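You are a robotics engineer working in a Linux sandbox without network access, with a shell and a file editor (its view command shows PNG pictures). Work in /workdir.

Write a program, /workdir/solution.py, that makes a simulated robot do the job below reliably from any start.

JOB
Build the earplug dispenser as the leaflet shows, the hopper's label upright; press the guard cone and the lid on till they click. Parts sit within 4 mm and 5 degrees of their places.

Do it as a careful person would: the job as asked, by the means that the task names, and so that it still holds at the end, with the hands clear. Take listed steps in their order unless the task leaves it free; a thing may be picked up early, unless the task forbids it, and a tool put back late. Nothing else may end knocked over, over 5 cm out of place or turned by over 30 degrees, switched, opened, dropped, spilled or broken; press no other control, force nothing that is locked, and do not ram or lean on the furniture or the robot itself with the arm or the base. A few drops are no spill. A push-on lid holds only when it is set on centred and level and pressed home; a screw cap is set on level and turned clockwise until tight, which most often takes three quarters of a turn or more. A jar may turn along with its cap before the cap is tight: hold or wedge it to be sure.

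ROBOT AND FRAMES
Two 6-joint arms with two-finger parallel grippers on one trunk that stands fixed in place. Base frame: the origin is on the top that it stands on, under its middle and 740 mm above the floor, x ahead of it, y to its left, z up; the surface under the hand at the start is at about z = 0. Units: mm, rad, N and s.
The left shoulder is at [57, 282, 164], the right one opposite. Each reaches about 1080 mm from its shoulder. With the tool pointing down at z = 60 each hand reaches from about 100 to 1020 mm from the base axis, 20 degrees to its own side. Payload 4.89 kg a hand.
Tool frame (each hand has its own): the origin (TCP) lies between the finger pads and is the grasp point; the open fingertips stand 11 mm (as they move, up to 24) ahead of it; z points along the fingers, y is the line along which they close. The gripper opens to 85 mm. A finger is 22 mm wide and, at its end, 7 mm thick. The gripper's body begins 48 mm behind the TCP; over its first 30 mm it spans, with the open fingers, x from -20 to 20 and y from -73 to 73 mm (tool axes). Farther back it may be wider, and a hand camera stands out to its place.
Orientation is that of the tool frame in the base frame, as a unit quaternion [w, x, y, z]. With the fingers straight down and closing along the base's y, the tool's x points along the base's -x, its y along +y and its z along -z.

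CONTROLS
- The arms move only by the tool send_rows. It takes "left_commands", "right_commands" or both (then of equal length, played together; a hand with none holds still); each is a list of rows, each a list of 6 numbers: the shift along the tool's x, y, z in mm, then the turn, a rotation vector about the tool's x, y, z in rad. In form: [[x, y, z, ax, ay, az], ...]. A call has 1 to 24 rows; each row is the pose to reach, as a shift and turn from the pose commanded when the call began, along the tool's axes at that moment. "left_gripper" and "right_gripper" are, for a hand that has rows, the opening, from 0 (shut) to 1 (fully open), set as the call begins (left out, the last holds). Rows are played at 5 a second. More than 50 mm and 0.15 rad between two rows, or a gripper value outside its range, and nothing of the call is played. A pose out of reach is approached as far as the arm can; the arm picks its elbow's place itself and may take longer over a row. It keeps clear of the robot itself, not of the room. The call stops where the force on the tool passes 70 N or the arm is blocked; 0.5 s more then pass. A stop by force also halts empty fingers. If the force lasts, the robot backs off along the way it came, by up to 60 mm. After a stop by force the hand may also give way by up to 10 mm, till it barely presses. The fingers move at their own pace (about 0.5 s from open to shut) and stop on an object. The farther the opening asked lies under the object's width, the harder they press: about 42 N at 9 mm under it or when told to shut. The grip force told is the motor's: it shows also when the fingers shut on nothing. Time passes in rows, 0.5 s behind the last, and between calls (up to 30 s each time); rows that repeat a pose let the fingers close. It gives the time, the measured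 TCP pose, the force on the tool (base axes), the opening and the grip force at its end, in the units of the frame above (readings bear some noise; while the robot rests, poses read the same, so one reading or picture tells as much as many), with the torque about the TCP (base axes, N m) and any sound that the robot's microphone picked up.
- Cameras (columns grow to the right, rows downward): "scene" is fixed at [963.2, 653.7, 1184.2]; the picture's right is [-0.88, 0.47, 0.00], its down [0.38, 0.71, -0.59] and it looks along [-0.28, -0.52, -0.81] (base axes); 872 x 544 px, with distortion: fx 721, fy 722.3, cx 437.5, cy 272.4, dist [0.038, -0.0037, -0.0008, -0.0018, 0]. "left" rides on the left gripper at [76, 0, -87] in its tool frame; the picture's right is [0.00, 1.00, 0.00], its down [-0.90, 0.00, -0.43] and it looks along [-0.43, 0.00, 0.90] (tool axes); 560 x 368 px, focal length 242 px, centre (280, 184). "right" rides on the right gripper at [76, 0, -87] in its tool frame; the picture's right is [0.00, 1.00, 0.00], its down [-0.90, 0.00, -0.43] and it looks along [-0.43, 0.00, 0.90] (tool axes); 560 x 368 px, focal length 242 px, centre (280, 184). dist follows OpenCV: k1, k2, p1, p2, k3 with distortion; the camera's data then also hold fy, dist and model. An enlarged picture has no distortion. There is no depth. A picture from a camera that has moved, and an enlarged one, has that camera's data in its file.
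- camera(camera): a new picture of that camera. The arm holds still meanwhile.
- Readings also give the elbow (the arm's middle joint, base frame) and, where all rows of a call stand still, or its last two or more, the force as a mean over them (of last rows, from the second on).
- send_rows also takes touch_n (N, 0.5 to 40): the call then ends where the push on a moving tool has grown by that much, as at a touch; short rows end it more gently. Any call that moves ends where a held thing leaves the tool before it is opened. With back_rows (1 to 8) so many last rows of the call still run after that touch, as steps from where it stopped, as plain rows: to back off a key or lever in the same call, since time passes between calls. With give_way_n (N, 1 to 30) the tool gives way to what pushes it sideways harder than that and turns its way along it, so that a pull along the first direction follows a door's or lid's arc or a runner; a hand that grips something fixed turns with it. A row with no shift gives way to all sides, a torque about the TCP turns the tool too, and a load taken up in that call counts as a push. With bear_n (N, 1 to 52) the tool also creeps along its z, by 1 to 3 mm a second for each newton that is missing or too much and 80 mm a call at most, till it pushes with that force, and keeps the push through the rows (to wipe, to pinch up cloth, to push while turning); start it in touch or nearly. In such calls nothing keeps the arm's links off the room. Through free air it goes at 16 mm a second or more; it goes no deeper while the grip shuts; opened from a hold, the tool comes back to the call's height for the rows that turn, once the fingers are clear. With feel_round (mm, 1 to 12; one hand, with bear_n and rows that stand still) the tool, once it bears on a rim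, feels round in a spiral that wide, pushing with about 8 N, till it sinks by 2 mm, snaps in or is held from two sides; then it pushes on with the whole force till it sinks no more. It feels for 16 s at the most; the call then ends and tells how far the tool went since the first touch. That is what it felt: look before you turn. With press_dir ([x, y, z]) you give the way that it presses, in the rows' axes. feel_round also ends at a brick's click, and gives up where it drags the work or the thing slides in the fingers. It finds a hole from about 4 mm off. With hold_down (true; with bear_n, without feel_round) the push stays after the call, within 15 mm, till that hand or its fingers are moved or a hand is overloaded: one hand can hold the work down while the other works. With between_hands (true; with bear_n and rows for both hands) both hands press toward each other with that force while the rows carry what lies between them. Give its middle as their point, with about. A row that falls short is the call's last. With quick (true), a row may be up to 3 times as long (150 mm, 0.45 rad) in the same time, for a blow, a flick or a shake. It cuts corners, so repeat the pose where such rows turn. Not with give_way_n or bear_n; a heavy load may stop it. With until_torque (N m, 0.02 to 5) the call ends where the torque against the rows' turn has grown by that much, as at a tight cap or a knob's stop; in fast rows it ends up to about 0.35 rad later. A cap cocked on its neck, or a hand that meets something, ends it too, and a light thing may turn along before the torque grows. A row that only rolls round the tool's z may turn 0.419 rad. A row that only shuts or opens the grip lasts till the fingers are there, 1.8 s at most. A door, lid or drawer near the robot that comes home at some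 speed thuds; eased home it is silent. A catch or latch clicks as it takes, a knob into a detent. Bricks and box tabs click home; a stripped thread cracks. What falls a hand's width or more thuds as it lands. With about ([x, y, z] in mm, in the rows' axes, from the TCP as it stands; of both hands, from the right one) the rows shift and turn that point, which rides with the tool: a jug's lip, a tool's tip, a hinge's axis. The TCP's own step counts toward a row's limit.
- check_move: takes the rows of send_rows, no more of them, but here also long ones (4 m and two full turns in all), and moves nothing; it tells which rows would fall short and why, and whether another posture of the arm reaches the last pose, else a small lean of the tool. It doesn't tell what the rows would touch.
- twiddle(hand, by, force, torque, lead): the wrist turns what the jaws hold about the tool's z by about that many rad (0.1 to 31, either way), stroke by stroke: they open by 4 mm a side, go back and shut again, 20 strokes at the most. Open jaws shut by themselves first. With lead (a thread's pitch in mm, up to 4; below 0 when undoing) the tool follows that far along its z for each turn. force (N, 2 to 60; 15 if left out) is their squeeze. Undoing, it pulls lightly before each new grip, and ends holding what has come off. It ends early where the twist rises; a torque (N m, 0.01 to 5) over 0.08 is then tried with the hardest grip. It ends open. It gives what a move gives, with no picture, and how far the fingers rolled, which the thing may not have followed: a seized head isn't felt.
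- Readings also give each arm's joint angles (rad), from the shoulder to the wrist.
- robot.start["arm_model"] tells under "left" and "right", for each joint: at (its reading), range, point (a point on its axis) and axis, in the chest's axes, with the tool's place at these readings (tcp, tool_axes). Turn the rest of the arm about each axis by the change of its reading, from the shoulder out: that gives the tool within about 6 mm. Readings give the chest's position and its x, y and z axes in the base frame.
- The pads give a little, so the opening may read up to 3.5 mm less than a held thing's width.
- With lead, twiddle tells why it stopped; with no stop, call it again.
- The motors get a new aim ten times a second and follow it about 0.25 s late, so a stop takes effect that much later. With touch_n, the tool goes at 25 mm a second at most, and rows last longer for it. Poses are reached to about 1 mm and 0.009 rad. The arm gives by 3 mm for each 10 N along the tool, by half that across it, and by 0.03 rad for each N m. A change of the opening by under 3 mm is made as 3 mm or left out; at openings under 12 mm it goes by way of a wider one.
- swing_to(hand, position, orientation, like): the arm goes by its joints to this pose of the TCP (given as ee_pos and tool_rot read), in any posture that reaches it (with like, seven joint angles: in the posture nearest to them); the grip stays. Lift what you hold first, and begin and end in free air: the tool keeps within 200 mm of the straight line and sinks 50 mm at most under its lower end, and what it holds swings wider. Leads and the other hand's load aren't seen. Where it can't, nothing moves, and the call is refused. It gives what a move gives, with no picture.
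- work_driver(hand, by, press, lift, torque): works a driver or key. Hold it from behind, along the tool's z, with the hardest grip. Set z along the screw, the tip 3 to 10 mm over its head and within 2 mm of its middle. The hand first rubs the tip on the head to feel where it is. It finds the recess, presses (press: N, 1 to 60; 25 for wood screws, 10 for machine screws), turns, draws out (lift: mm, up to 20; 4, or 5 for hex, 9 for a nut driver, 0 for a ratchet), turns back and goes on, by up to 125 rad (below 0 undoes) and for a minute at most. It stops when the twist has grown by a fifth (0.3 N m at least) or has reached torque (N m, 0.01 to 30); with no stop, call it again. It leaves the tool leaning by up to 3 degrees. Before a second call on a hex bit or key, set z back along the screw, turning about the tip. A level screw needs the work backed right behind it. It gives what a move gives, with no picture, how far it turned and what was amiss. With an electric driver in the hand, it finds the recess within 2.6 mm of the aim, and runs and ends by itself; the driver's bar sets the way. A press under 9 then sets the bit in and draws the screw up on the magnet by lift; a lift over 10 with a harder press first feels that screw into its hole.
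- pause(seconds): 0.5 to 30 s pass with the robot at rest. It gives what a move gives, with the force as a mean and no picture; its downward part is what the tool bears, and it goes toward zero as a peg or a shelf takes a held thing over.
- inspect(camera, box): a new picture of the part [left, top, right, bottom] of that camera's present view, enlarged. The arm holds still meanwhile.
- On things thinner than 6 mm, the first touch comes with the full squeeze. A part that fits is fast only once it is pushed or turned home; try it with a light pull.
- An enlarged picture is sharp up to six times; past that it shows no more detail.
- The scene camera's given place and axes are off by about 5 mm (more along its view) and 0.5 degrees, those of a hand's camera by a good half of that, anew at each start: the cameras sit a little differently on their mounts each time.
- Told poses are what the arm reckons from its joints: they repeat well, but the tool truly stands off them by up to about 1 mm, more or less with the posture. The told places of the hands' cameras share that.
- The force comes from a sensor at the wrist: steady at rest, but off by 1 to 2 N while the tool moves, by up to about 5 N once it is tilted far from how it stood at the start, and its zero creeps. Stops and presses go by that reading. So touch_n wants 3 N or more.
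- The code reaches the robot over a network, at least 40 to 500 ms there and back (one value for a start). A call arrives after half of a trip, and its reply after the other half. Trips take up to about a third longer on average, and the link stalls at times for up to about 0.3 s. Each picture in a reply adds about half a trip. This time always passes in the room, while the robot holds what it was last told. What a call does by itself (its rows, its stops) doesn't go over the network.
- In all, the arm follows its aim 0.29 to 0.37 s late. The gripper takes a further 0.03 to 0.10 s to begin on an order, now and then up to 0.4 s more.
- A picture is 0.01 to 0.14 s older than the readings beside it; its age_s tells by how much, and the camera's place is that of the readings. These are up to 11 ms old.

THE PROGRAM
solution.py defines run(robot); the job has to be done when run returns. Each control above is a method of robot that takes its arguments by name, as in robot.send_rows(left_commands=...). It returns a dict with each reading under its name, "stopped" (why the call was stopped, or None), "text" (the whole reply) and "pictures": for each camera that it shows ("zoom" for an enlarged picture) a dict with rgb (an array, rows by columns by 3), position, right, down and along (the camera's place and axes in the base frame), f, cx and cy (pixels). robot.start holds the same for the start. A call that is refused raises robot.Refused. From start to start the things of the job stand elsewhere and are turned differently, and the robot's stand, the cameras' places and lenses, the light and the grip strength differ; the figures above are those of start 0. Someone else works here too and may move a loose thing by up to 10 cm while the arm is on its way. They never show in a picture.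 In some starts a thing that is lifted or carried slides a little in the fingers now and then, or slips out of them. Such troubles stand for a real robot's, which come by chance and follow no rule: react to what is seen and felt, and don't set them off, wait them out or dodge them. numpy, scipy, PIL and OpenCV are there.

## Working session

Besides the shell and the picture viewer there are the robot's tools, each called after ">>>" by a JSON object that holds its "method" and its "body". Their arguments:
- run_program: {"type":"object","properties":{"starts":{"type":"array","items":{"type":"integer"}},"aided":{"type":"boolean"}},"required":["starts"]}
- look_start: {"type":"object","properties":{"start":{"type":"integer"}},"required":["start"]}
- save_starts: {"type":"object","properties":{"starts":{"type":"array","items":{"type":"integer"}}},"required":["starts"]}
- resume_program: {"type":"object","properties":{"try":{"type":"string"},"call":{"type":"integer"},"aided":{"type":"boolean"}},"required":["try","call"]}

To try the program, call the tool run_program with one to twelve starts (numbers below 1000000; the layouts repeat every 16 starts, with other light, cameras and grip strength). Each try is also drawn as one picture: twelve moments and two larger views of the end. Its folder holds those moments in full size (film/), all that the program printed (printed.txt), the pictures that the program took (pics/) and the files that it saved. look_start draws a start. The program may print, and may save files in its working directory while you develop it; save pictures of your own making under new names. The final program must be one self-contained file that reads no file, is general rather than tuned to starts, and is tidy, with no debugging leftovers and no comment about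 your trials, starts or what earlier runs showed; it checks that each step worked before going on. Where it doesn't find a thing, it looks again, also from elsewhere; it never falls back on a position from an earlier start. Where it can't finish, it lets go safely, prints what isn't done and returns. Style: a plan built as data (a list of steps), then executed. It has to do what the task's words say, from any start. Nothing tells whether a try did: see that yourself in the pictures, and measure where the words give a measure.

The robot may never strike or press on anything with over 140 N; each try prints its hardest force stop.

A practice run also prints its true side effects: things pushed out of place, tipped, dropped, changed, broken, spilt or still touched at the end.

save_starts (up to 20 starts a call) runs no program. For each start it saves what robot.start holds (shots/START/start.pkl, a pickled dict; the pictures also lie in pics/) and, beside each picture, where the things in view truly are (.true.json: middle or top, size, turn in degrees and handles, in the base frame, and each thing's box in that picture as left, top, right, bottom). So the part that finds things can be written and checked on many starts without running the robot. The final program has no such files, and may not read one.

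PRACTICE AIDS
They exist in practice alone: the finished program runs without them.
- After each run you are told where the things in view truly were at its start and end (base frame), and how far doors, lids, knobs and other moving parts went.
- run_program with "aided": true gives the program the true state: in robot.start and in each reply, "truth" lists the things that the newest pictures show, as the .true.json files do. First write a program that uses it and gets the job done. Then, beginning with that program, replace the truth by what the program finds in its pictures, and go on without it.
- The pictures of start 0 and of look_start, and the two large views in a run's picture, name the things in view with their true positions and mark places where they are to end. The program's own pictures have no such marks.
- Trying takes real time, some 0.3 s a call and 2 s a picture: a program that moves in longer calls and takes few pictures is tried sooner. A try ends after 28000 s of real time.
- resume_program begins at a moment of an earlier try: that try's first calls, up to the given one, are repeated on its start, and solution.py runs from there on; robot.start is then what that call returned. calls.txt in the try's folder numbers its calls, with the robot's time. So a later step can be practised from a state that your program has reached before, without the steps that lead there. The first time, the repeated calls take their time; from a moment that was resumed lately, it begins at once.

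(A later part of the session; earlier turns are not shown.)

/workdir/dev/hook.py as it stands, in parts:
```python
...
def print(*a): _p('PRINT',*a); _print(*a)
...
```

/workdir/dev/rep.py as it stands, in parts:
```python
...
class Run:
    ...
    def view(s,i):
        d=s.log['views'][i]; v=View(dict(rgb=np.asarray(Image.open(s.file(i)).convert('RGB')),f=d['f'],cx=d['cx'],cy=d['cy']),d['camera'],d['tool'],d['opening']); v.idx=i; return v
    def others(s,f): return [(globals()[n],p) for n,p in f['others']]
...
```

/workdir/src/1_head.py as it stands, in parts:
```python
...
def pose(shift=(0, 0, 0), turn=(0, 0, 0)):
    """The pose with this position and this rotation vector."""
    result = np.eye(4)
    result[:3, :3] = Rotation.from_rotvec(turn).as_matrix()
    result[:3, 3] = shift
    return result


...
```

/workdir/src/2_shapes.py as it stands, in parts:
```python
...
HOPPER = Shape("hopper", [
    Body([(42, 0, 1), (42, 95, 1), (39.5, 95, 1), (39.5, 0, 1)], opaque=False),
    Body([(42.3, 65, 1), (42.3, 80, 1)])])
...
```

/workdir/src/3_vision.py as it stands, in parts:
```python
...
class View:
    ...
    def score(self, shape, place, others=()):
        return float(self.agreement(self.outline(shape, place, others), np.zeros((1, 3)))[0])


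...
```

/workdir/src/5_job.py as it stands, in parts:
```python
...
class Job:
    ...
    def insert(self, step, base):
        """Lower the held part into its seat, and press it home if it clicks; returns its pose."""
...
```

```bash
cd /workdir && sed -n 1,420p src/5_job.py
```

```text
# ------------------------------------------------------------------------------------- plan

@dataclass
class Grip:
    height: float           # of the fingertips over the part's origin
    width: float
    offset: float = 0.0     # from the part's axis, along the line of closing

    @property
    def opening(self):
        return self.width + 26

    def frame(self, turn):
        """The tool's pose in the part's frame."""
        tcp = (0, self.offset, self.height + fingertip(self.width))
        return upright((0, 0, 0), turn) @ tool_at(tcp)


@dataclass
class Step:
    """One part to put on another."""
    shape: Shape
    base: Shape
    seat: tuple             # where the part's origin goes, in the base's frame
    depth: float            # how far the two slide into each other
    slack: float            # how high over its seat the part may seem to be when it is home
    grip: Grip
    clicks: bool = False


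PLAN = [
    Step(DISH, FOOT, (0, 0, 14.2), 3, 1.8, Grip(10, 58)),
    *[Step(LEG, FOOT, (*socket, 14.2), 22, 4, Grip(50, 12)) for socket in SOCKETS],
    Step(HOUSING, FOOT, (0, 0, 88.2), 16, 3, Grip(24, 8)),
    Step(WHEEL, HOUSING, (0, 0, 16.3), 39, 3, Grip(15, 22)),
    Step(CONE, HOUSING, (0, 0, 44.3), 11, 5, Grip(13.5, 18), clicks=True),
    Step(HOPPER, HOUSING, (0, 0, 29.8), 14, 3, Grip(65, 2.5, 40.75)),
    Step(LID, HOPPER, (0, 0, 88), 7, 4, Grip(15, 26), clicks=True),
]


# -------------------------------------------------------------------------------------- job

TRAY_FLOOR = 4.0
HEADROOM = 22.0                 # kept over things while travelling
GLIMPSED, SEEN = 0.25, 0.35     # the scores that make a guess and a sighting
OFF_SEAT, ASKEW = 2.5, 0.05     # a part that is farther off its seat is put in anew
ATTEMPTS = 5
CLICK = "snap"                  # as the microphone reports it
WORKPLACE = (340, -540), (700, 540)
LOOKOUTS = [(490, 0, 300), (490, -290, 300), (490, 290, 300),
            (580, -150, 260), (580, 150, 260), (560, -420, 260), (560, 420, 260)]
TURNS = np.arange(-np.pi, np.pi, np.pi / 18)


class Mishap(Exception):
    """Something went wrong that another attempt may put right."""


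class Stuck(Exception):
    """The job cannot go on."""


@dataclass(eq=False)
class Part:
    shape: Shape
    place: np.ndarray = None
    built: bool = False
    fell_from: float = 0.0  # after a fall, the height under which it must be

    @property
    def top(self):
        return self.place[2, 3] + self.shape.height


@dataclass
class Load:
    """A part in the fingers."""
    arm: Arm
    part: Part
    hold: np.ndarray        # the part's pose in the tool's frame
    width: float
    source: np.ndarray      # where it was taken from


def crowding(tool, opening, parts):
    """How far the hand and its camera's line of sight intrude on the room round these parts."""
    sight_line = np.linspace((76, 0, -87), (20, 0, 10), 20)
    blocks = (*gripper_blocks(opening), CAMERA)
    points = apply(tool, np.vstack([sight_line, *(block.points() for block in blocks)]))
    gaps = [points[:, 2] - TRAY_FLOOR]
    for part in parts:
        local = apply(inv(part.place), points)
        for body in part.shape.bodies:
            radius, top, _ = np.max(body.outline, axis=0)
            gaps.append(np.maximum(norm(local[:, :2] - body.at, axis=1) - radius,
                                   abs(local[:, 2] - top / 2) - top / 2))
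    return np.square(np.clip(8 - np.array(gaps), 0, None)).sum()


def levelled(place, limit=0.035):
    """A pose without its lean, if that is no more than a picture's error."""
    return upright(place[:3, 3], yaw_of(place)) if tilt_of(place) < limit else place


class Job:
    def __init__(self, robot):
        self.left, self.right = self.arms = Arm(robot, "left"), Arm(robot, "right")
        self.foot = Part(FOOT, built=True)
        self.parts = [self.foot, *(Part(step.shape) for step in PLAN)]
        self.load = None

    def around(self, part):
        return [p for p in self.parts if p is not part and p.place is not None]

    def cover(self, part):
        """What may hide a part, as shapes with their poses."""
        return [(p.shape, p.place) for p in self.around(part) if apart(p.place, part.place) < 170]

    def arm_for(self, point):
        middle = 0 if self.foot.place is None else self.foot.place[1, 3] / 2
        return self.left if point[1] > middle else self.right

    def load_of(self, arm):
        return self.load if self.load and self.load.arm is arm else None

    # ---- moving

    def move(self, arm, target, **options):
        """A straight move that keeps track of the held part; returns whether it touched."""
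        start = arm.position
        stopped = arm.move(target, **options)
        self.feel_grip(arm)
        if stopped and "touch_n" not in options:
            back = start - arm.position
            arm.move(pose(back * 40 / max(40, norm(back))) @ arm.tool)
            raise Mishap(f"the {arm.side} arm met something")
        return bool(stopped)

    def feel_grip(self, arm):
        load = self.load_of(arm)
        if load:
            load.part.place = arm.tool @ load.hold
            if arm.opening < load.width - 2.5 or "left the" in (arm.reading["stopped"] or ""):
                load.part.fell_from, self.load = load.part.top + 15, None
                raise Mishap("it slipped out of the fingers")

    def highest(self, places, but):
        """The height of the things near some places."""
        return max([30.0, *(p.top for p in self.around(but) if
                            norm(places - p.place[:2, 3], axis=1).min() < p.shape.radius + 130)])

    def clear_level(self, arm, start, goal):
        """The TCP's height at which the hand and its load pass over everything near a way."""
        load = self.load_of(arm)
        top = self.highest(np.linspace(start[:2], goal[:2], 12), load and load.part)
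        unseen = [TRAY_FLOOR + HOPPER.height if p.place is None else p.fell_from for p in self.parts]
        return max(top, *unseen) + HEADROOM + max(25.0, load.hold[2, 3] if load else 0)

    def cross(self, arm, target, opening=None):
        """Go up, across and down to a pose."""
        level = self.clear_level(arm, arm.position, target[:3, 3])
        if apart(arm.tool, target) < 6:
            level = min(level, max(arm.position[2], target[2, 3]))
        if level > arm.position[2] + 1:
            self.move(arm, raised(arm.tool, level - arm.position[2]), rest=0)
        above = max(0.0, level - target[2, 3])
        self.move(arm, raised(target, above), opening=opening, rest=3 if above < 1 else 0)
        if above >= 1 and self.move(arm, target, step=5, touch_n=8, rest=3):
            self.move(arm, raised(arm.tool, 20))
            raise Mishap("the hand met something on its way down")

    def park(self, arm):
        place = (490, 300 * arm.sign, 300)
        if norm(arm.position - place) > 10:
            self.cross(arm, tool_at(place), FULL_OPENING)

    def travel(self, arm, target, opening=None):
        """Cross to a pose, with the other arm out of the way."""
        self.park(self.right if arm is self.left else self.left)
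        self.cross(arm, target, opening)

    def roomiest(self, tools, opening, part):
        """Of some tool poses, the one that leaves most room and turns the wrist least."""
        return min((tool for tool in tools if abs(tool_yaw(tool)) < 1.5),
                   key=lambda t: crowding(t, opening, self.around(part)) + 30 * tool_yaw(t) ** 2)

    # ---- looking

    def put(self, part, place):
        """Note a part's pose; what is built moves as one."""
        if part.built and part.place is not None:
            shift = footing(place) @ inv(footing(part.place))
            for other in self.parts:
                if other.built:
                    other.place = shift @ other.place
        else:
            part.place = place

    def sight(self, arm, part, reach, rises=(0,), least=SEEN):
        """Measure a part near where it is believed to be; returns whether it is there."""
        view, cover = arm.look(hull(part.shape, part.place, reach + 5)), self.cover(part)
        if part.fell_from:
            self.blot_others(part, view)
        freedom = STANDING if part.built or part.shape is LEG else LEANING
        score, place = track(part.shape, part.place, view, freedom, cover, reach, rises)
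        if part.shape is LEG:
            rack = raised(footing(part.place), TRAY_FLOOR)
            racked, rack = track(RACKED_LEG, rack, view, STANDING, cover, reach)
            if min(racked, view.score(RACK, rack, [(LEG, rack)])) > SEEN:
                score, place = track(LEG, rack, view, STANDING, [(RACK, rack)], 1)
        if score > least:
            self.put(part, place)
        return score > least

    def blot_others(self, part, view):
        """Keep the other parts in a picture from being taken for this one."""
        for other in self.around(part):
            cover = [(shape, place) for shape, place in self.cover(other) if place is not part.place]
            if not other.built:
                score, place = track(other.shape, other.place, view, STANDING, cover, 8)
                if score > SEEN:
                    view.blot(other.shape, place, cover)
            elif not part.built:
                view.blot(other.shape, other.place, cover)

    def spot(self, part, view):
        """Where a wide picture suggests that a part is, likeliest first."""
        self.blot_others(part, view)
        level, yaw = (0 if part.built else TRAY_FLOOR), 0
        if part.built and part.place is not None:
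            level, yaw = part.place[2, 3], yaw_of(part.place)
        below = upright((*view.tool[:2, 3], 0), yaw)
        cover = [(self.load.part.shape, self.load.part.place)] if self.load else []
        found = [pair for shape in [part.shape] + [RACKED_LEG] * (part.shape is LEG)
                 for pair in candidates(shape, view, [raised(below, level)], 200, cover, 5)]
        if part.fell_from:
            levels = np.arange(2, self.highest(below[None, :2, 3], part) + 10, 8)
            found += candidates(part.shape, view, [raised(below, z) for z in levels], 80,
                                count=6, leaning=True)
        return [place for score, place in sorted(found, key=lambda pair: -pair[0])
                if score > GLIMPSED and (np.clip(place[:2, 3], *WORKPLACE) == place[:2, 3]).all()]

    def guesses(self, part):
        """Places where a part may be, from ever more points of view."""
        lookouts = list(LOOKOUTS)
        if part.place is not None:
            x, y = part.place[:2, 3]
            lookouts.sort(key=lambda lookout: np.hypot(lookout[0] - x, lookout[1] - y))
            lookouts.insert(0, (max(x, 420), y, self.highest(np.array([(x, y)]), part) + 140))
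            yield part.place
        for lookout in lookouts:
            arm = self.load.arm if self.load else self.arm_for(lookout)
            level = max(lookout[2], self.clear_level(arm, lookout, lookout))
            self.travel(arm, tool_at((*lookout[:2], level)), None if self.load else FULL_OPENING)
            yield from self.spot(part, arm.look())[:2]
        raise Stuck(f"the {part.shape.name} is not to be seen")

    def survey(self):
        """Note where the loose parts stand, sharing out what is seen among them."""
        loose, found = self.parts[1:], []
        for arm in self.arms:
            self.park(arm)
            view, middle = arm.look(), upright((540, arm.position[1], TRAY_FLOOR))
            for shape in dict.fromkeys(part.shape for part in loose):
                found += [(score, place, shape) for score, place in
                          candidates(RACKED_LEG if shape is LEG else shape, view, [middle], 200)]
        spots, offers = [], {}
        for score, place, shape in sorted(found, key=lambda offer: -offer[0]):
            near = [k for k, spot in enumerate(spots) if apart(spot, place) < 25]
            if score > GLIMPSED:
                offers.setdefault((shape, (near or [len(spots)])[0]), (score, place))
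                spots += [] if near else [place]
        table = [[offers.get((part.shape, k), (0, None)) for k in range(len(spots))] for part in loose]
        scores = np.array([[score for score, _ in row] for row in table])
        for row, column in zip(*linear_sum_assignment(scores, maximize=True)):
            loose[row].place = table[row][column][1]

    def calibrate(self, arm):
        """Learn how a hand's camera sits on its mount, from three views of the bare foot."""
        for guess in self.guesses(self.foot):
            views = []
            for yaw, height in ((0, 200), (1.3, 140), (-1.3, 140)):
                self.travel(arm, tool_at((*guess[:2, 3], height), yaw), FULL_OPENING)
                view = arm.look(hull(FOOT, guess, 14))
                score, seen = track(FOOT, guess, view, LEANING, reach=12, rises=(-5, -2.5, 0, 2.5, 5))
                if score < SEEN:
                    break
                views.append((view, seen))
            else:
                mount, foot = calibrate(arm.mount, views, footing(guess))
                if min(view.score(FOOT, foot) for view, _ in views) > SEEN:
                    arm.mount, self.foot.place = mount, footing(foot)
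                    return

    # ---- handling

    def best_grip(self, step, part):
        """The tool's pose in a part's frame that leaves most room."""
        place = levelled(part.place)
        tools = [place @ step.grip.frame(turn - yaw_of(place)) for turn in TURNS]
        return inv(place) @ self.roomiest(tools, step.grip.opening, part)

    def reach_for(self, step, part):
        """Find a part and put the open fingers round it; returns the arm."""
        for guess in self.guesses(part):
            part.place, arm = guess, self.arm_for(guess[:3, 3])
            tool = guess @ self.best_grip(step, part)
            level = max(self.clear_level(arm, tool[:3, 3], tool[:3, 3]), part.top + 65)
            self.travel(arm, tool_at((*tool[:2, 3], level), tool_yaw(tool)), step.grip.opening)
            rises, least = (range(-12, 13, 4), GLIMPSED) if part.fell_from else ((-4, 0), SEEN)
            if not self.sight(arm, part, 10, rises, least):
                continue
            grip = self.best_grip(step, part)
            tool = levelled(part.place) @ grip
            self.move(arm, raised(tool, arm.position[2] - tool[2, 3]), rest=0)
            if (self.move(arm, tool, step=5, touch_n=6, rest=3)
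                    or not self.sight(arm, part, 4, least=GLIMPSED)):
                self.move(arm, raised(arm.tool, 30))
                continue
            tool = levelled(part.place) @ grip
            if norm(tool[:3, 3] - arm.position) > 1.0:
                self.move(arm, tool)
            return arm

    def pick_up(self, step, part):
        arm = self.reach_for(step, part)
        arm.grip(0)
        if abs(arm.opening - step.grip.width) > 3.5 or arm.opening < 1:
            arm.grip(step.grip.opening)
            raise Mishap("the fingers did not close on it")
        place, part.fell_from = levelled(part.place), 0.0
        self.load = Load(arm, part, inv(arm.tool) @ place, arm.opening, place)
        self.move(arm, raised(arm.tool, 30), step=10, rest=3)
        self.check_hold()

    def check_hold(self):
        """Measure the part in the fingers; returns how far its origin has moved there."""
        arm, part = self.load.arm, self.load.part
        view = arm.look(np.vstack([hull(part.shape, raised(part.place, dz), 12) for dz in (0, -10)]))
        score, place = track_held(part.shape, self.load.hold, view)
        if score < GLIMPSED:
            arm.rest()
            self.feel_grip(arm)
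            return np.inf
        moved = norm(place[:3, 3] - part.place[:3, 3])
        part.place, self.load.hold = place, inv(arm.tool) @ place
        return moved

    def carry(self, place, **options):
        """Move the held part straight to a pose; returns whether it touched."""
        return self.move(self.load.arm, place @ inv(self.load.hold), **options)

    def line_up(self, step, base):
        """Bring the held part to just over its place; returns its pose when seated."""
        load, fold = self.load, step.shape.fold
        turns = 2 * np.pi * np.arange(fold) / fold if fold else TURNS
        for guess in self.guesses(base):
            self.put(base, guess)
            tools = [base.place @ upright(step.seat, turn) @ inv(load.hold) for turn in turns]
            tool = self.roomiest(tools, step.grip.width + 10, load.part)
            seat = inv(base.place) @ tool @ load.hold
            self.travel(load.arm, raised(tool, step.depth + 35))
            self.check_hold()
            if self.sight(load.arm, base, 6):
                break
        goal = base.place @ seat
        for _ in range(4):
            self.carry(raised(goal, step.depth + 6), step=8, rest=3)
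            if self.check_hold() < 1.0:
                break
        return goal

    def is_home(self, step, goal):
        return abs(self.load.part.place[2, 3] - goal[2, 3]) < step.slack

    def insert(self, step, base):
        """Lower the held part into its seat, and press it home if it clicks; returns its pose."""
        arm = self.load.arm
        for attempt in range(ATTEMPTS):
            goal = self.line_up(step, base)
            arm.heard = ""
            touched = self.carry(raised(goal, -7), step=1.5, touch_n=8)
            if attempt and touched and not self.is_home(step, goal):
                arm.send(np.zeros((4, 6)), bear_n=10, feel_round=4)
                self.feel_grip(arm)
            if step.clicks and self.is_home(step, goal):
                self.press(arm)
            if CLICK in arm.heard if step.clicks else self.is_home(step, goal):
                return goal
            self.move(arm, raised(arm.tool, step.depth + 20), step=10)
        raise Stuck(f"the {step.shape.name} does not go home")

    def press(self, arm):
        """Push ever harder till there is a click."""
        for force in (30, 40, 50):
            if CLICK not in arm.heard:
                arm.send(np.zeros((8, 6)), bear_n=force)
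                self.feel_grip(arm)

    def let_go(self):
        """Open gently and rise clear; returns the arm."""
        load, self.load = self.load, None
        for play in (4, 11):
            load.arm.grip(load.width + play)
        self.move(load.arm, raised(load.arm.tool, 30), step=10, rest=0)
        self.move(load.arm, raised(load.arm.tool, 30), rest=3)
        return load.arm

    def check_seat(self, arm, step, part, goal):
        """Look whether a part that was let go sits where it should."""
        view = arm.look(hull(part.shape, goal, 12))
        score, part.place = track(part.shape, goal, view, LEANING, self.cover(part))
        shift = apply(inv(goal) @ part.place, part.shape.middle) - part.shape.middle
        true = norm(shift[:2]) < OFF_SEAT and shift[2] < step.slack and tilt_of(part.place) < ASKEW
        if score < GLIMPSED or not (true or step.clicks):
            raise Mishap("it did not stay in its seat")
        part.place, part.built = goal, True

    def carry_out(self, step, part):
```

```bash
cd /workdir && sed -n '421,$p' src/5_job.py; cat dev/hook.py
```

```text
        base = next(p for p in self.parts if p.shape is step.base)
        for _ in range(ATTEMPTS):
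            try:
                if not self.load:
                    self.pick_up(step, part)
                goal = self.insert(step, base)
                self.check_seat(self.let_go(), step, part, goal)
                return
            except Mishap as mishap:
                print(f"The {step.shape.name}: {mishap}.")
                seat = base.place @ pose(step.seat)
                if part.fell_from and apart(seat, part.place) < 15:
                    part.place = upright(seat[:3, 3], yaw_of(part.place))
        raise Stuck(f"the {step.shape.name} could not be put in")

    def withdraw(self):
        """Stand a part that is still held back where it came from, and take the hands clear."""
        load = self.load
        if load:
            self.travel(load.arm, raised(load.source, 30) @ inv(load.hold))
            self.carry(raised(load.source, -7), step=2, touch_n=6)
            self.let_go()
        for arm in sorted(self.arms, key=lambda arm: arm.position[2]):
            self.park(arm)


def run(robot):
    job = Job(robot)
    troubles = (Stuck, Mishap, robot.Refused)
    try:
        job.survey()
        for arm in job.arms:
            job.calibrate(arm)
        for step, part in zip(PLAN, job.parts[1:]):
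            job.carry_out(step, part)
        print("The dispenser is built.")
    except troubles as trouble:
        missing = ", ".join(part.shape.name for part in job.parts if not part.built)
        print(f"Stopped, as {trouble}. Not put in: {missing}.")
    try:
        job.withdraw()
    except troubles as trouble:
        print(f"The hands are not clear: {trouble}.")


# ---- development hook (not part of the final program)
import pickle as _pk, time as _time, traceback as _tb
_LOG={'views':[],'fits':[]}
_TR={'clock':0}
_vinit=View.__init__
def _vi(self,picture,camera,tool,opening):
    _vinit(self,picture,camera,tool,opening); self.idx=len(_LOG['views']); _TR['view']=self.idx
    _LOG['views'].append(dict(f=picture['f'],cx=picture['cx'],cy=picture['cy'],camera=camera,tool=tool,opening=opening,sum=int(np.asarray(picture['rgb']).astype(np.int64).sum()),truth=_TR.get('t'),call=_TR.get('n')))
View.__init__=_vi
def _nm(s): return next((k for k,v in globals().items() if v is s and k.isupper()),None) or s.name
def _show(T): return '%s t%s y%.1f'%(np.round(T[:3,3],1).tolist(),np.round(np.degrees(T[:2,2]),1).tolist(),np.degrees(yaw_of(T)))
def _truth(name):
    key=name.split()[-1]
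    return ' | '.join('%s t%s y%s'%([int(v) for v in x['centre']],x['tilt'],int(x['yaw'])) for x in _TR.get('t') or [] if x['name'].split()[-1]==key)
_OUT=open('trace.txt','w')
_print=print
def _p(*a): _print('%5.0f #%d'%(_TR['clock'],_TR.get('n',0)),*a,file=_OUT,flush=True)
def print(*a): _p('PRINT',*a); _print(*a)
_track=track; _held=track_held; _cands=candidates; _cal=calibrate
def track(shape,expected,view,*a,**k):
    out=_track(shape,expected,view,*a,**k); others=a[1] if len(a)>1 else k.get('others',())
    if not _TR.get('quiet'):
        _LOG['fits'].append(dict(view=view.idx,shape=_nm(shape),place=expected,out=out[1],others=[(_nm(s),p) for s,p in others]))
        _p('   v%d'%view.idx,shape.name,'%.2f'%out[0],_show(out[1]),'moved %.1f'%norm(out[1][:3,3]-expected[:3,3]),'   TRUE',_truth(shape.name))
    return out
def track_held(shape,hold,view,*a,**k):
    out=_held(shape,hold,view,*a,**k)
    _LOG['fits'].append(dict(view=view.idx,shape=_nm(shape),place=view.tool@hold,out=out[1],others=[],hold=hold))
    ch=twist(inv(view.tool)@out[1]@inv(hold))
    _p('   v%d held'%view.idx,shape.name,'%.2f'%out[0],_show(out[1]),'change',ch[:3].round(1).tolist(),np.degrees(ch[3:]).round(1).tolist(),'   TRUE',_truth(shape.name))
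    return out
def candidates(shape,view,*a,**k):
    _TR['quiet']=1; out=_cands(shape,view,*a,**k); _TR['quiet']=0
    for s,p in out[:1]: _LOG['fits'].append(dict(view=view.idx,shape=_nm(shape),place=p,out=p,others=[]))
    if out and out[0][0]>.2: _p('   v%d cands'%view.idx,shape.name,[(round(s,2),p[:3,3].round().astype(int).tolist(),int(np.degrees(tilt_of(p)))) for s,p in out[:3] if s>.2])
    return out
def calibrate(mount,views,foot):
    m,f=_cal(mount,views,foot); _p('   mount',twist(inv(mount)@m).round(4).tolist(),_show(f),[round(v.score(FOOT,f),2) for v,_ in views]); return m,f
def _wrap(name):
    f=getattr(Job,name)
    def g(self,*a,**k):
        _TR['job']=self
        if name=='carry_out': _p('==',a[0].shape.name)
        out=f(self,*a,**k)
        if name=='is_home': _p('   is_home',out,_show(inv(a[1])@self.load.part.place),'F',self.load.arm.force.tolist())
        if name=='line_up' and _DROP and _DROP.get('miss') and _TR.setdefault('missed',[]).count(self.load.part)<_DROP['miss'][0] and self.load.part.shape.name in _DROP['miss'][2]:
            _TR['missed'].append(self.load.part); ang=_TR['rng'].uniform(0,6.28); out=pose(_DROP['miss'][1]*np.array([np.cos(ang),np.sin(ang),0]))@out
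            self.carry(raised(out,a[0].depth+6)); _p('      ! forced miss',self.load.part.shape.name)
        return out
    setattr(Job,name,g)
for _n in ('carry_out','is_home','line_up'): _wrap(_n)
_blot=Job.blot_others
def _b(*a):
    _TR['quiet']=1; _blot(*a); _TR['quiet']=0
Job.blot_others=_b
class _Spy:
    def __init__(s,r): s._r=r; s.start=r.start; s.Refused=r.Refused
    def __getattr__(s,n):
        f=getattr(s._r,n)
        def g(**k):
            j=_TR.get('job'); rep=None
            if _DROP and n=='send_rows' and j and j.load and j.load.part.shape.name in _DROP['shapes'] and j.load.part not in _TR.setdefault('dropped',[]) and len(_TR['dropped'])<_DROP['most']:
                if _TR.get('dl') is not j.load: _TR['dl']=j.load; _TR['dk']=int(_TR['rng'].choice(_DROP['calls']))
                _TR['dk']-=1
                key=j.load.arm.side+'_commands'
                if _TR['dk']==0 and key in k:
                    _TR['dropped'].append(j.load.part); rows=k[key]; cut=int(_TR['rng'].integers(1,len(rows)+1)); gk=j.load.arm.side+'_gripper'
                    f(**{key:rows[:cut]}); f(**{key:[[0]*6]*4,gk:min(1,(j.load.width+5)/85)}); rep=f(**{key:[[0]*6]*4,gk:0}); _TR['n']+=2
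                    _p('      ! forced drop at',np.round(rep[j.load.arm.side+'_ee_pos']).tolist(),'row',cut,'of',len(rows))
                    _TR['t']=rep.get('truth') or _TR['t']; _p('      ! now',j.load.part.shape.name,_truth(j.load.part.shape.name))
            rep=rep or f(**k); _TR['n']=_TR.get('n',0)+1
            if rep.get('truth'): _TR['t']=rep['truth']
            _TR['clock']=rep.get('clock',_TR['clock'])
            for l in rep['text'].split('\n'):
                if any(w in l for w in ('leant','sound','heard','left the','blocked','slip','felt','feel')) or (l.startswith('stopped') and 'as much as was asked' not in l): _p('      !',n,l[:220])
            j=_TR.get('job')
            if j and j.load and rep.get('truth') and n=='send_rows':
                side=j.load.arm.side; w,x,y,z=rep[side+'_tool_rot']; T=pose(rep[side+'_ee_pos'],Rotation.from_quat([x,y,z,w]).as_rotvec())
                c=[t for t in rep['truth'] if t['name'].split()[-1]==j.load.part.shape.name.split()[-1]]
                if c:
                    t=min(c,key=lambda t:norm(np.array(t['centre'])-T[:3,3])); h=apply(inv(T),t['centre'])
                    old=_TR.get('h')
                    if old and old[0] is j.load.part and (norm(h-old[1])>1.6 or abs(t['tilt']-old[2])>2): _p('      ~ true in-hand change',(h-old[1]).round(1).tolist(),'tilt',t['tilt'],'open',rep[side+'_opening'],'at',t['centre']); old=None
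                    if not old or old[0] is not j.load.part: _TR['h']=(j.load.part,h,t['tilt'])
            elif j and not j.load: _TR['h']=None
            return rep
        return g
_run=run
def run(robot):
    _TR['t']=robot.start.get('truth'); _TR['rng']=np.random.default_rng(int(np.asarray(robot.start['pictures']['left']['rgb']).astype(np.int64).sum()))
    try: _run(_Spy(robot))
    except Exception: print(_tb.format_exc())
    finally: _p('end, cpu %.0f'%_time.process_time()); _pk.dump(_LOG,open('log.pkl','wb'))
```

View /workdir/start0/pics/000_scene.png

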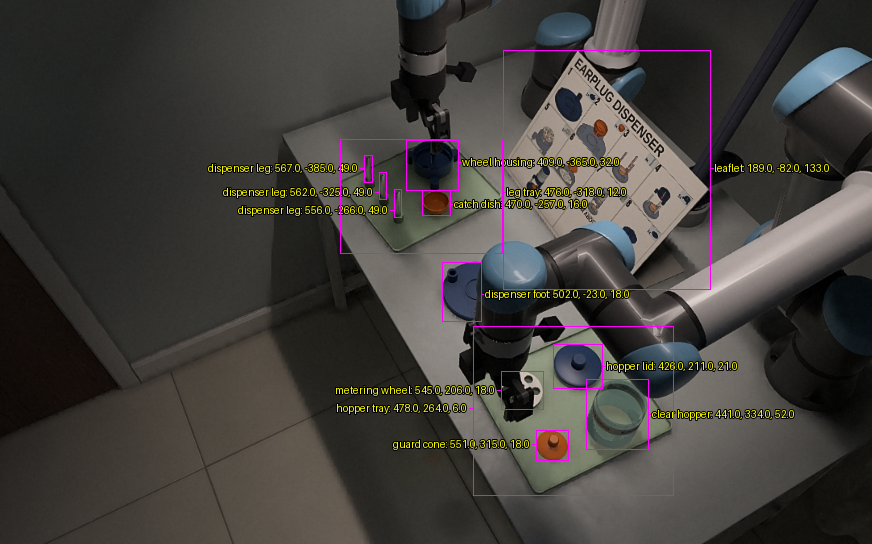

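```bash
cd /workdir && cat dev/sum.sh dev/drops.sh dev/rep.py; ls runs | tail -30; ls view
```

```text
#!/bin/bash
# summary of the traces of a run
for d in /workdir/runs/$1_start*; do echo "## $(basename $d)"; grep -E "PRINT|~ true|!|end, cpu|Traceback" $d/trace.txt | grep -v "heard: snap" | grep -v "is built" | cut -c1-170; 
awk '/ v[0-9]+ / && !/cands/ {for(i=5;i<=8;i++) if ($i ~ /^-?0\.[0-9][0-9]$/) { if ($i<0.42) print "LOW " substr($0,1,150); break}}' $d/trace.txt; done
#!/bin/bash
for d in /workdir/runs/$1_start*; do echo "## $(basename $d)"; grep -E "PRINT|! |end, cpu|Traceback" $d/trace.txt | grep -v "heard: snap\|slipped out" | cut -c1-${2:-130}; done
import glob, pickle, json, sys, os
import numpy as np, cv2
from PIL import Image
exec(''.join(open(f).read() for f in sorted(glob.glob('/workdir/src/[1-4]*.py'))))
np.set_printoptions(suppress=True,linewidth=200,precision=3)
class Run:
    def __init__(s,n):
        s.dir=glob.glob('/workdir/runs/%03d_start%s'%(int(str(n).split(':')[0]),(str(n)+':*').split(':')[1]))[0]; s.log=pickle.load(open(s.dir+'/log.pkl','rb')); s.fits=s.log['fits']; s.files=None
    def file(s,i):
        if s.files is None: s.files={int(np.asarray(Image.open(f).convert('RGB')).astype(np.int64).sum()):f for f in glob.glob(s.dir+'/pics/*.png')}
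        return s.files[s.log['views'][i]['sum']]
    def view(s,i):
        d=s.log['views'][i]; v=View(dict(rgb=np.asarray(Image.open(s.file(i)).convert('RGB')),f=d['f'],cx=d['cx'],cy=d['cy']),d['camera'],d['tool'],d['opening']); v.idx=i; return v
    def others(s,f): return [(globals()[n],p) for n,p in f['others']]
def overlay(v,items,k=1.5,text=''):
    im=(255*(v.rgb/255.)**.6).astype('u1'); im=cv2.resize(im,None,fx=k,fy=k,interpolation=cv2.INTER_CUBIC)
    for shape,place,others in items:
        o=v.outline(shape,place,others); px,nr=o.pixels,o.normals; ok=v.inside(px); px,nr=px[ok],nr[ok]
        if not len(px): continue
        off,cl=v.nearest_edges(px,nr,2)
        for p,o,c in zip((px+.5)*k-.5,off,cl): cv2.circle(im,(int(p[0]*8),int(p[1]*8)),9,(0,255,0) if c>.4 and abs(o)<.8 else (255,0,0),-1,cv2.LINE_AA,3)
    cv2.putText(im,text,(4,14),0,.5,(255,255,0),1)
    return im
def sheet(ims,out='/workdir/view/a.png',cols=2):
    h=max(i.shape[0] for i in ims); w=max(i.shape[1] for i in ims)
    ims=[cv2.copyMakeBorder(i,0,h-i.shape[0],0,w-i.shape[1],0) for i in ims]
    while len(ims)%cols: ims.append(np.zeros_like(ims[0]))
    Image.fromarray(np.vstack([np.hstack(ims[i:i+cols]) for i in range(0,len(ims),cols)])).save(out)
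def show(T): return '%s tilt %s yaw %.1f'%(np.round(T[:3,3],2).tolist(),np.round(np.degrees(T[:2,2]),2).tolist(),np.degrees(yaw_of(T)))
if __name__=='__main__':
    r=Run(sys.argv[1]); ims=[]
    for i in map(int,sys.argv[2:]):
        v=r.view(i); last={}
        for f in r.fits:
            if f['view']==i: last[f['shape']]=f
        ims.append(overlay(v,[(globals()[f['shape']],f['out'],r.others(f)) for f in last.values()],1.5 if len(sys.argv)<7 else 1.0,str(i)))
    sheet(ims,cols=2 if len(ims)<5 else 3)
012_start28
012_start29
012_start30
012_start31
012_start32
012_start37
013_start33
013_start34
013_start35
013_start36
013_start38
013_start39
013_start40
013_start41
013_start42
013_start43
013_start44
013_start45
014_start46
014_start47
014_start48
014_start49
014_start50
014_start51
015_start46
015_start47
015_start48
015_start49
015_start50
015_start51
a.png
b.png
fit_cone.png
fit_dish.png
fit_foot.png
fit_hopper.png
fit_housing.png
fit_leg.png
fit_lid.png
fit_wheel.png
leaf.png
leafr.png
m0.png
m1.png
m2.png
m3.png
```

View /workdir/view/leafr.png

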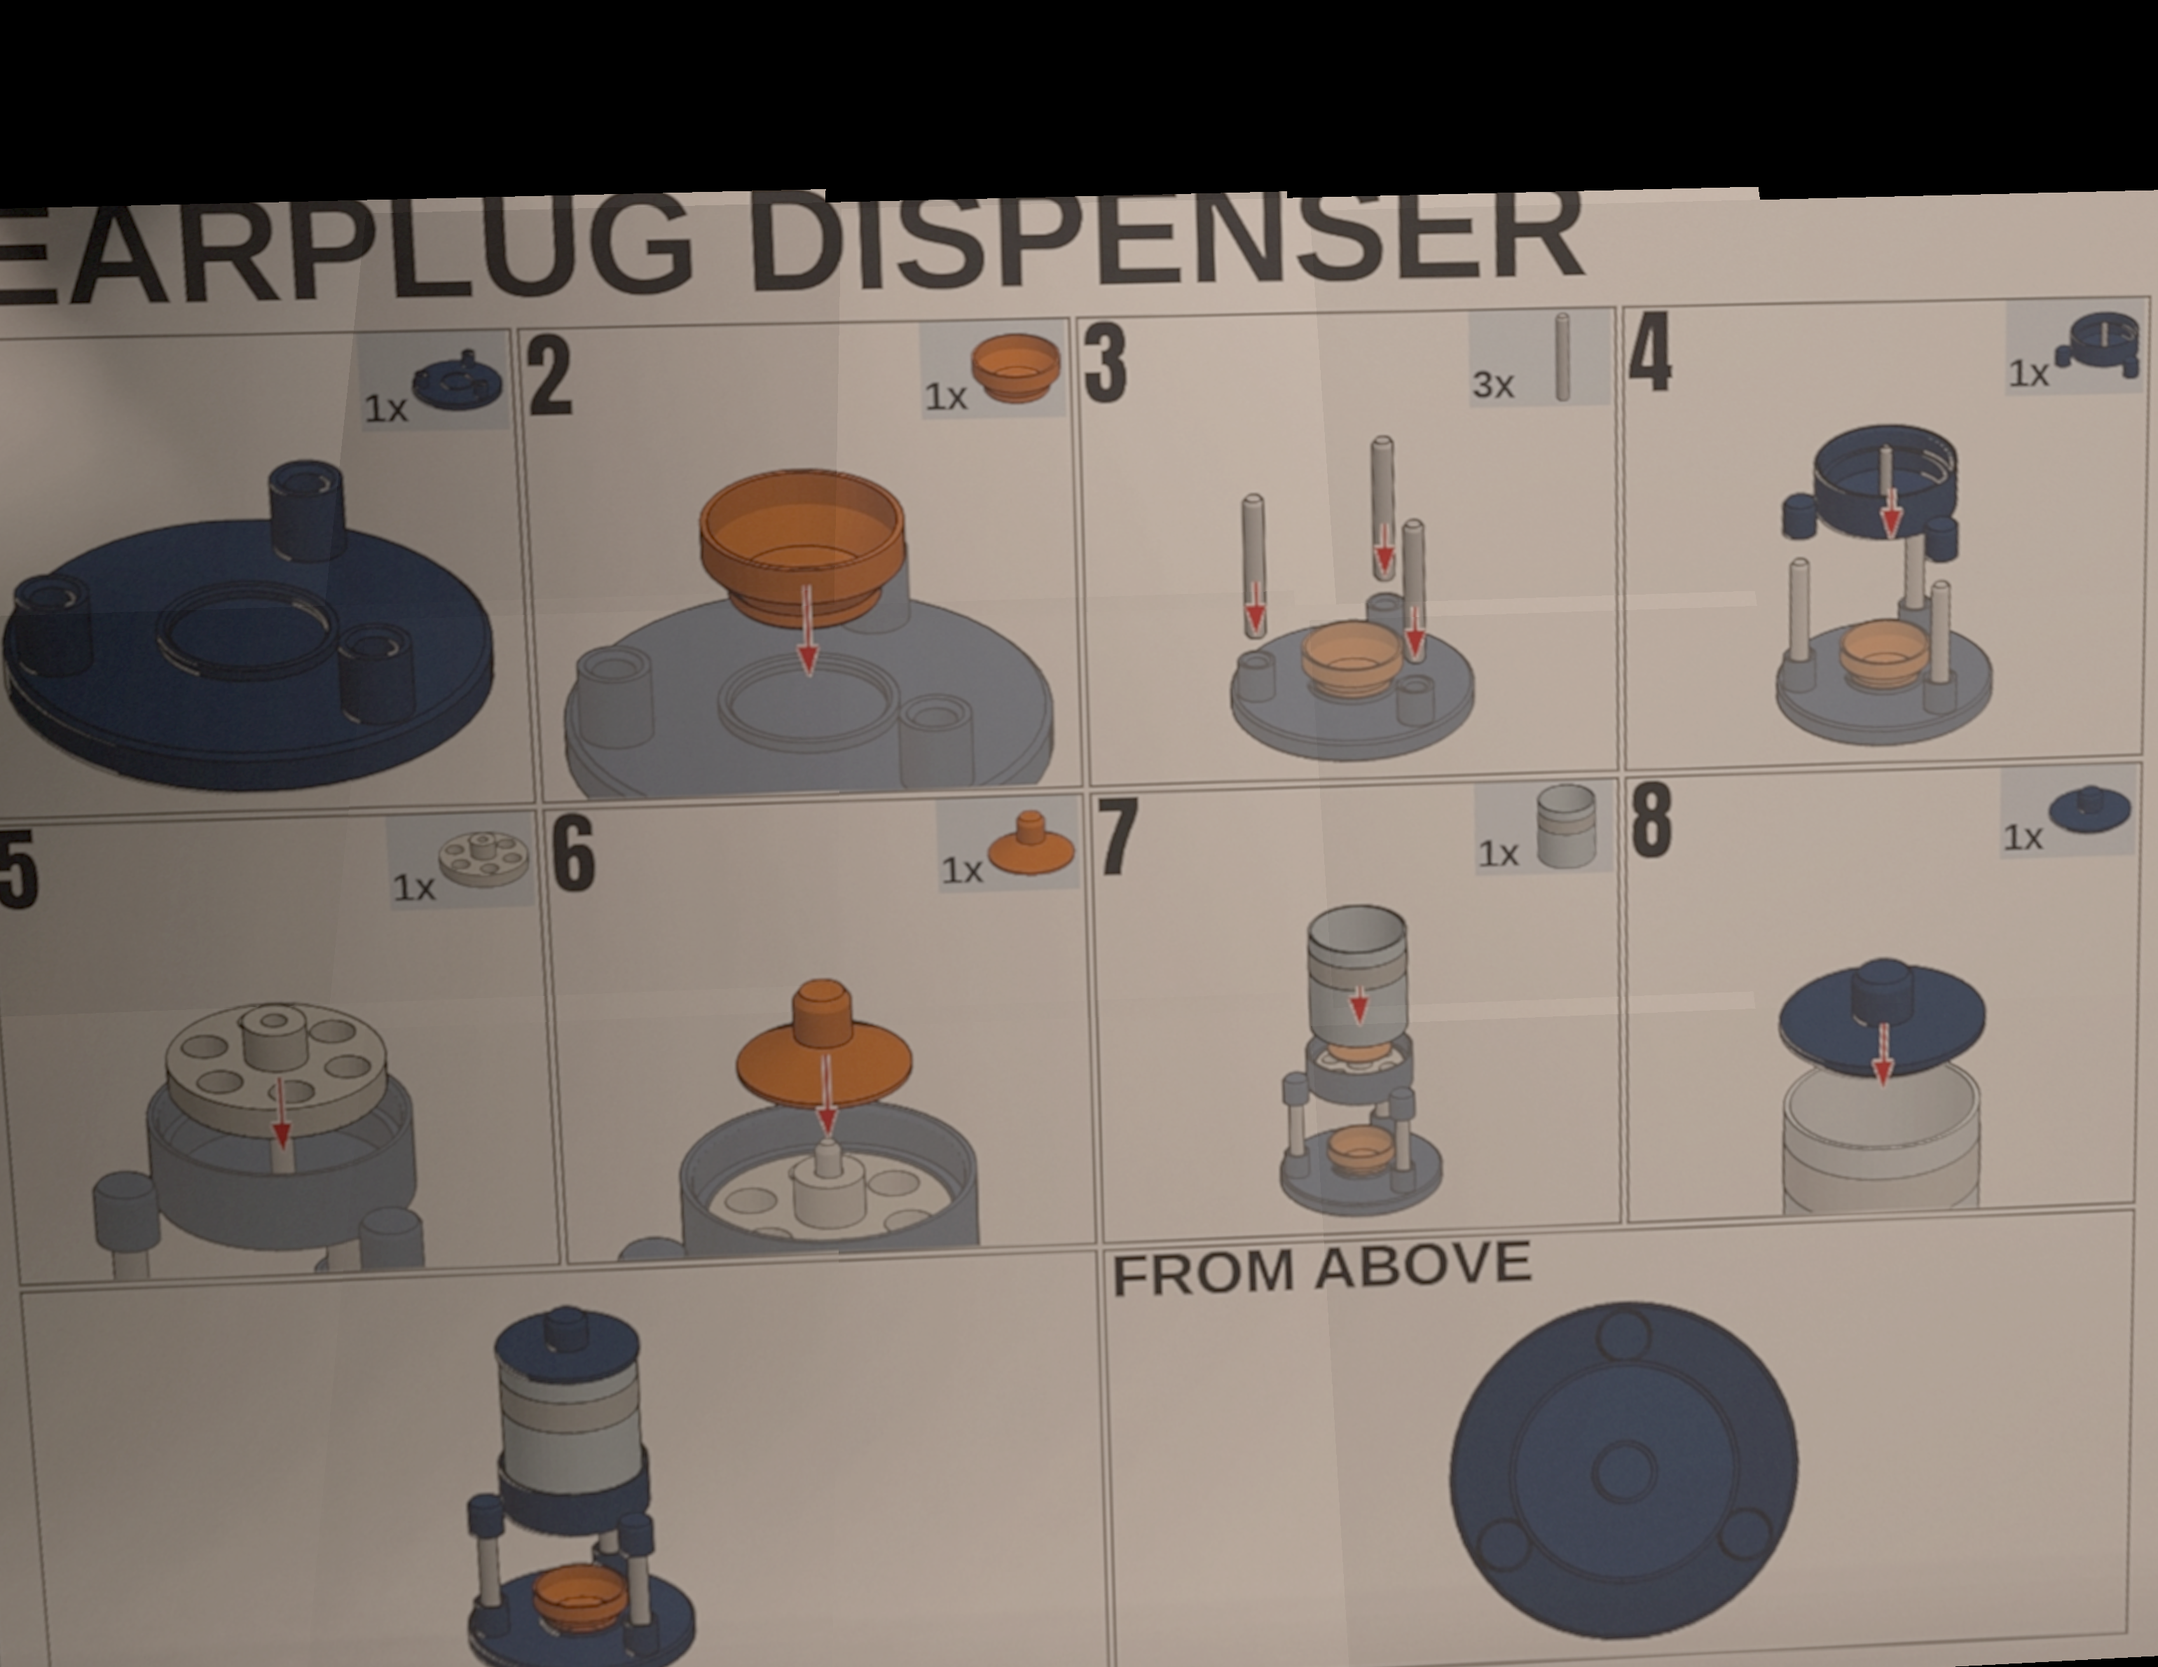

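```bash
cd /workdir && ls runs/013_start33 runs/013_start33/film; cat runs/013_start33/trace.txt | cut -c1-190 | tail -42
```

```text
runs/013_start33:
calls.txt
film
film.png
log.pkl
pics
printed.txt
solution.py
trace.txt

runs/013_start33/film:
00_0s.png
01_34s.png
02_66s.png
03_86s.png
04_113s.png
05_137s.png
06_173s.png
07_208s.png
08_260s.png
09_310s.png
10_389s.png
11_434s.png
  254 #121    height over seat 0.1 [-0.6, 0.9, 0.1] t[-0.0, -0.0] y0.1 F [-0.9, 0.2, 0.7]
  260 #126    v43 wheel housing 0.70 [628.6, -89.0, 88.1] t[0.1, -0.1] y-79.9 moved 0.8    TRUE [622, -81, 116] t0 y40
  260 #126 == metering wheel
  270 #130    v44 metering wheel 0.86 [621.5, 146.3, 4.3] t[-0.0, -0.1] y-30.2 moved 2.4    TRUE [621, 146, 18] t0 y90
  274 #133    v45 metering wheel 0.80 [621.5, 146.1, 4.4] t[0.0, 0.0] y-30.3 moved 0.2    TRUE [621, 146, 18] t0 y90
  278 #136    v46 held metering wheel 0.76 [620.9, 146.8, 33.6] t[0.0, -0.2] y-30.5 change [-0.2, 0.5, 0.2] [0.0, 0.0, 0.2]    TRUE [621, 147, 48] t0 y90
  284 #139    v47 held metering wheel 0.77 [627.4, -90.4, 178.2] t[-0.1, 0.2] y-19.8 change [-0.0, 0.0, -0.0] [-0.0, 0.0, 0.0]    TRUE [628, -90, 192] t0 y100
  284 #140    v48 wheel housing 0.66 [628.5, -89.5, 88.3] t[0.0, 0.0] y-79.6 moved 0.4    TRUE [622, -81, 116] t0 y40
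  288 #142    v49 held metering wheel 0.76 [629.2, -88.7, 149.8] t[-0.1, 0.2] y-19.8 change [0.0, 0.0, -0.1] [0.0, 0.1, 0.0]    TRUE [629, -89, 164] t0 y100
  297 #144    height over seat -0.4 [0.3, 0.1, -0.4] t[-0.1, -0.1] y0.2 F [0.3, -0.1, 1.4]
  303 #149    v50 metering wheel 0.87 [628.8, -89.3, 104.3] t[-0.0, 0.0] y-19.5 moved 0.4    TRUE [629, -89, 118] t0 y100
  303 #149 == guard cone
  310 #152    v51 guard cone 0.84 [585.9, 256.3, 4.1] t[0.1, 0.0] y0.0 moved 1.8    TRUE [586, 256, 18] t0 y63
  316 #155    v52 guard cone 0.65 [586.1, 256.4, 4.1] t[0.1, -0.1] y-0.0 moved 0.3    TRUE [586, 256, 18] t0 y63
  320 #158    v53 held guard cone 0.61 [586.1, 256.1, 33.8] t[0.3, 0.3] y-0.1 change [-0.3, -0.2, 0.0] [0.2, 0.3, 0.1]    TRUE [586, 256, 48] t0 y63
  327 #161    v54 held guard cone 0.55 [628.1, -89.2, 179.3] t[0.2, 0.2] y-0.1 change [-0.0, -0.1, -0.1] [-0.0, 0.1, 0.0]    TRUE [628, -89, 193] t0 y63
  327 #162    v55 wheel housing 0.67 [629.0, -89.2, 88.0] t[0.0, 0.0] y-79.5 moved 0.6    TRUE [622, -81, 116] t0 y40
  330 #164    v56 held guard cone 0.57 [628.5, -89.2, 149.3] t[-0.3, -0.3] y0.9 change [0.1, 0.0, -0.2] [-0.0, -0.2, -0.0]    TRUE [629, -89, 163] t1 y64
  335 #165    height over seat 1.0 [0.7, -0.3, 1.0] t[-0.2, -0.0] y-0.2 F [-0.4, -0.6, 1.9]
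  337 #166       ! send_rows heard: snap
  344 #171    v57 guard cone 0.76 [628.2, -89.2, 132.6] t[-0.0, -0.0] y0.5 moved 0.8    TRUE [628, -89, 146] t0 y64
  344 #171 == hopper
  350 #174    v58 hopper 0.58 [487.0, 253.8, 3.7] t[-0.0, 0.0] y-0.0 moved 0.9    TRUE [487, 254, 52] t0 y90
  356 #177    v59 hopper 0.57 [487.4, 253.9, 4.1] t[-0.1, -0.0] y0.0 moved 0.5    TRUE [487, 254, 52] t0 y90
  360 #180    v60 held hopper 0.64 [487.4, 254.3, 33.2] t[-0.1, 0.1] y0.1 change [0.0, 0.6, 0.1] [0.1, 0.1, -0.1]    TRUE [487, 255, 81] t0 y90
  369 #184    v61 held hopper 0.62 [629.1, -88.8, 166.2] t[0.0, -0.2] y0.6 change [0.0, -0.0, -0.0] [0.0, 0.1, 0.0]    TRUE [629, -89, 214] t0 y90
  369 #185    v62 wheel housing 0.56 [628.2, -89.0, 88.1] t[0.0, -0.0] y-79.3 moved 0.9    TRUE [622, -81, 116] t0 y41
  374 #187    v63 held hopper 0.64 [627.8, -89.5, 138.4] t[0.1, 0.3] y0.6 change [0.0, 0.0, -0.1] [-0.0, 0.0, 0.0]    TRUE [628, -89, 186] t0 y90
  380 #188    height over seat 0.1 [0.3, -0.4, 0.1] t[-0.1, 0.1] y-0.1 F [0.5, -0.7, 1.9]
  385 #193    v64 hopper 0.52 [628.5, -89.5, 117.9] t[-0.1, 0.2] y0.7 moved 0.6    TRUE [628, -89, 166] t0 y90
  385 #193 == lid
  397 #197    v65 lid 0.78 [501.6, 145.8, 3.8] t[0.1, -0.0] y-0.0 moved 1.2    TRUE [501, 146, 21] t0 y90
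  402 #200    v66 lid 0.72 [501.4, 146.0, 4.1] t[0.2, -0.0] y-0.0 moved 0.4    TRUE [501, 146, 21] t0 y90
  406 #203    v67 held lid 0.70 [501.2, 145.5, 34.5] t[0.1, 0.0] y-0.0 change [-0.2, -0.3, 0.1] [0.0, 0.1, 0.0]    TRUE [501, 146, 51] t0 y90
  413 #206    v68 held lid 0.60 [628.9, -89.3, 248.3] t[-0.2, 0.3] y0.5 change [-0.1, 0.0, -0.4] [0.1, -0.1, 0.0]    TRUE [629, -89, 265] t0 y86
  413 #207    v69 hopper 0.65 [628.3, -89.2, 118.1] t[-0.0, 0.0] y0.7 moved 0.3    TRUE [628, -89, 166] t0 y90
  416 #209    v70 held lid 0.61 [628.9, -89.2, 219.3] t[-0.1, 0.3] y0.5 change [-0.0, 0.0, -0.0] [0.0, 0.1, -0.0]    TRUE [629, -89, 236] t0 y86
  421 #210    height over seat 1.3 [0.6, 0.2, 1.3] t[0.1, -0.1] y0.4 F [-0.7, -0.4, 1.5]
  423 #211       ! send_rows heard: snap
  430 #216    v71 lid 0.73 [628.6, -89.0, 206.0] t[0.2, -0.0] y0.7 moved 0.4    TRUE [629, -89, 223] t0 y86
  430 #216 PRINT The dispenser is built.
  434 #217 end, cpu 72
```

```bash
cd /workdir && cat > dev/t4.py <<'E'
import sys; sys.path.insert(0,'/workdir/dev')
from rep import *
FL=pose((0,0,95),(np.pi,0,0))
for d in sorted(glob.glob('/workdir/runs/01[2345]_start*')):
    n=d.split('/')[-1]; r=Run(n[:3]+':'+n.split('start')[1]); out=[]
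    for f in r.fits:
        if f['shape']=='HOPPER' and 'hold' not in f and f['view']>10:
            v=r.view(f['view']); o=r.others(f); s=v.score(HOPPER,f['out'],o)
            out.append('%.2f/%+.2f'%(s,s-v.score(HOPPER,f['out']@FL,o)))
    print(n,' '.join(out[:9]))
E
python3 dev/t4.py
```

```text
012_start25 0.60/+0.13 0.55/+0.15 0.51/+0.09 0.61/+0.07
012_start26 0.57/+0.12 0.55/+0.17 0.52/+0.11 0.57/+0.07
012_start27 0.49/+0.11 0.48/+0.15 0.50/+0.13 0.58/+0.07
012_start28 0.63/+0.13 0.60/+0.17 0.59/+0.13 0.66/+0.09
012_start29 0.58/+0.12 0.59/+0.17 0.57/+0.13 0.67/+0.10
012_start30 0.59/+0.13 0.56/+0.15 0.54/+0.10 0.61/+0.06
012_start31 0.54/+0.13 0.52/+0.15 0.50/+0.08 0.60/+0.04
012_start32 0.59/+0.13 0.58/+0.17 0.56/+0.13 0.65/+0.08
012_start37 0.57/+0.13 0.56/+0.15 0.57/+0.12 0.68/+0.11
013_start33 0.58/+0.12 0.57/+0.17 0.52/+0.08 0.65/+0.08
013_start34 0.61/+0.13 0.60/+0.17 0.60/+0.11 0.62/+0.05
013_start35 0.59/+0.11 0.56/+0.17 0.58/+0.10 0.63/+0.09
013_start36 0.52/+0.12 0.52/+0.16 0.51/+0.10 0.62/+0.10
013_start38 0.56/+0.11 0.57/+0.16 0.58/+0.13 0.58/+0.07
013_start39 0.57/+0.11 0.53/+0.15 0.54/+0.11 0.62/+0.07
013_start40 0.59/+0.13 0.58/+0.15 0.58/+0.11 0.62/+0.04
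013_start41 0.63/+0.15 0.60/+0.17 0.57/+0.09 0.66/+0.09
013_start42 0.62/+0.13 0.61/+0.16 0.56/+0.09 0.64/+0.08
013_start43 0.54/+0.14 -0.03/-0.01 0.47/+0.09 0.58/+0.13 0.59/+0.18 0.55/+0.13 0.68/+0.10
013_start44 0.59/+0.13 0.58/+0.15 0.57/+0.13 0.64/+0.09
013_start45 0.57/+0.14 0.57/+0.16 0.55/+0.12 0.60/+0.01
014_start46 0.62/+0.14 0.56/+0.15 0.00/+0.01 0.29/+0.06 0.40/+0.07 0.24/+0.03 0.30/+0.08 0.05/-0.00 0.19/+0.05
014_start47 0.46/+0.02 0.54/+0.08
014_start48 0.33/+0.06 0.55/+0.08
014_start49 0.53/+0.08 0.57/+0.05 0.57/+0.11
014_start50 0.61/+0.08 0.61/+0.09
014_start51 0.51/+0.08 0.57/+0.07
015_start46 0.63/+0.14 0.58/+0.16 0.18/+0.01 0.43/+0.06 0.36/+0.07 0.20/+0.00 0.23/+0.07 0.39/+0.05 0.34/+0.08
015_start47 
015_start48 
015_start49 0.60/+0.11 0.57/+0.15 0.56/+0.05 0.57/+0.05 0.64/+0.10 0.58/+0.15 0.53/+0.08 0.61/+0.04
015_start50 0.64/+0.13 0.60/+0.17 0.21/+0.13 0.33/+0.03 0.25/+0.05 0.23/-0.01 0.35/+0.05 0.30/+0.05 0.21/-0.11
015_start51 0.58/+0.12 0.56/+0.15 0.49/+0.03 0.51/+0.04 0.63/+0.10 0.58/+0.17 0.58/+0.10 0.70/+0.11
```

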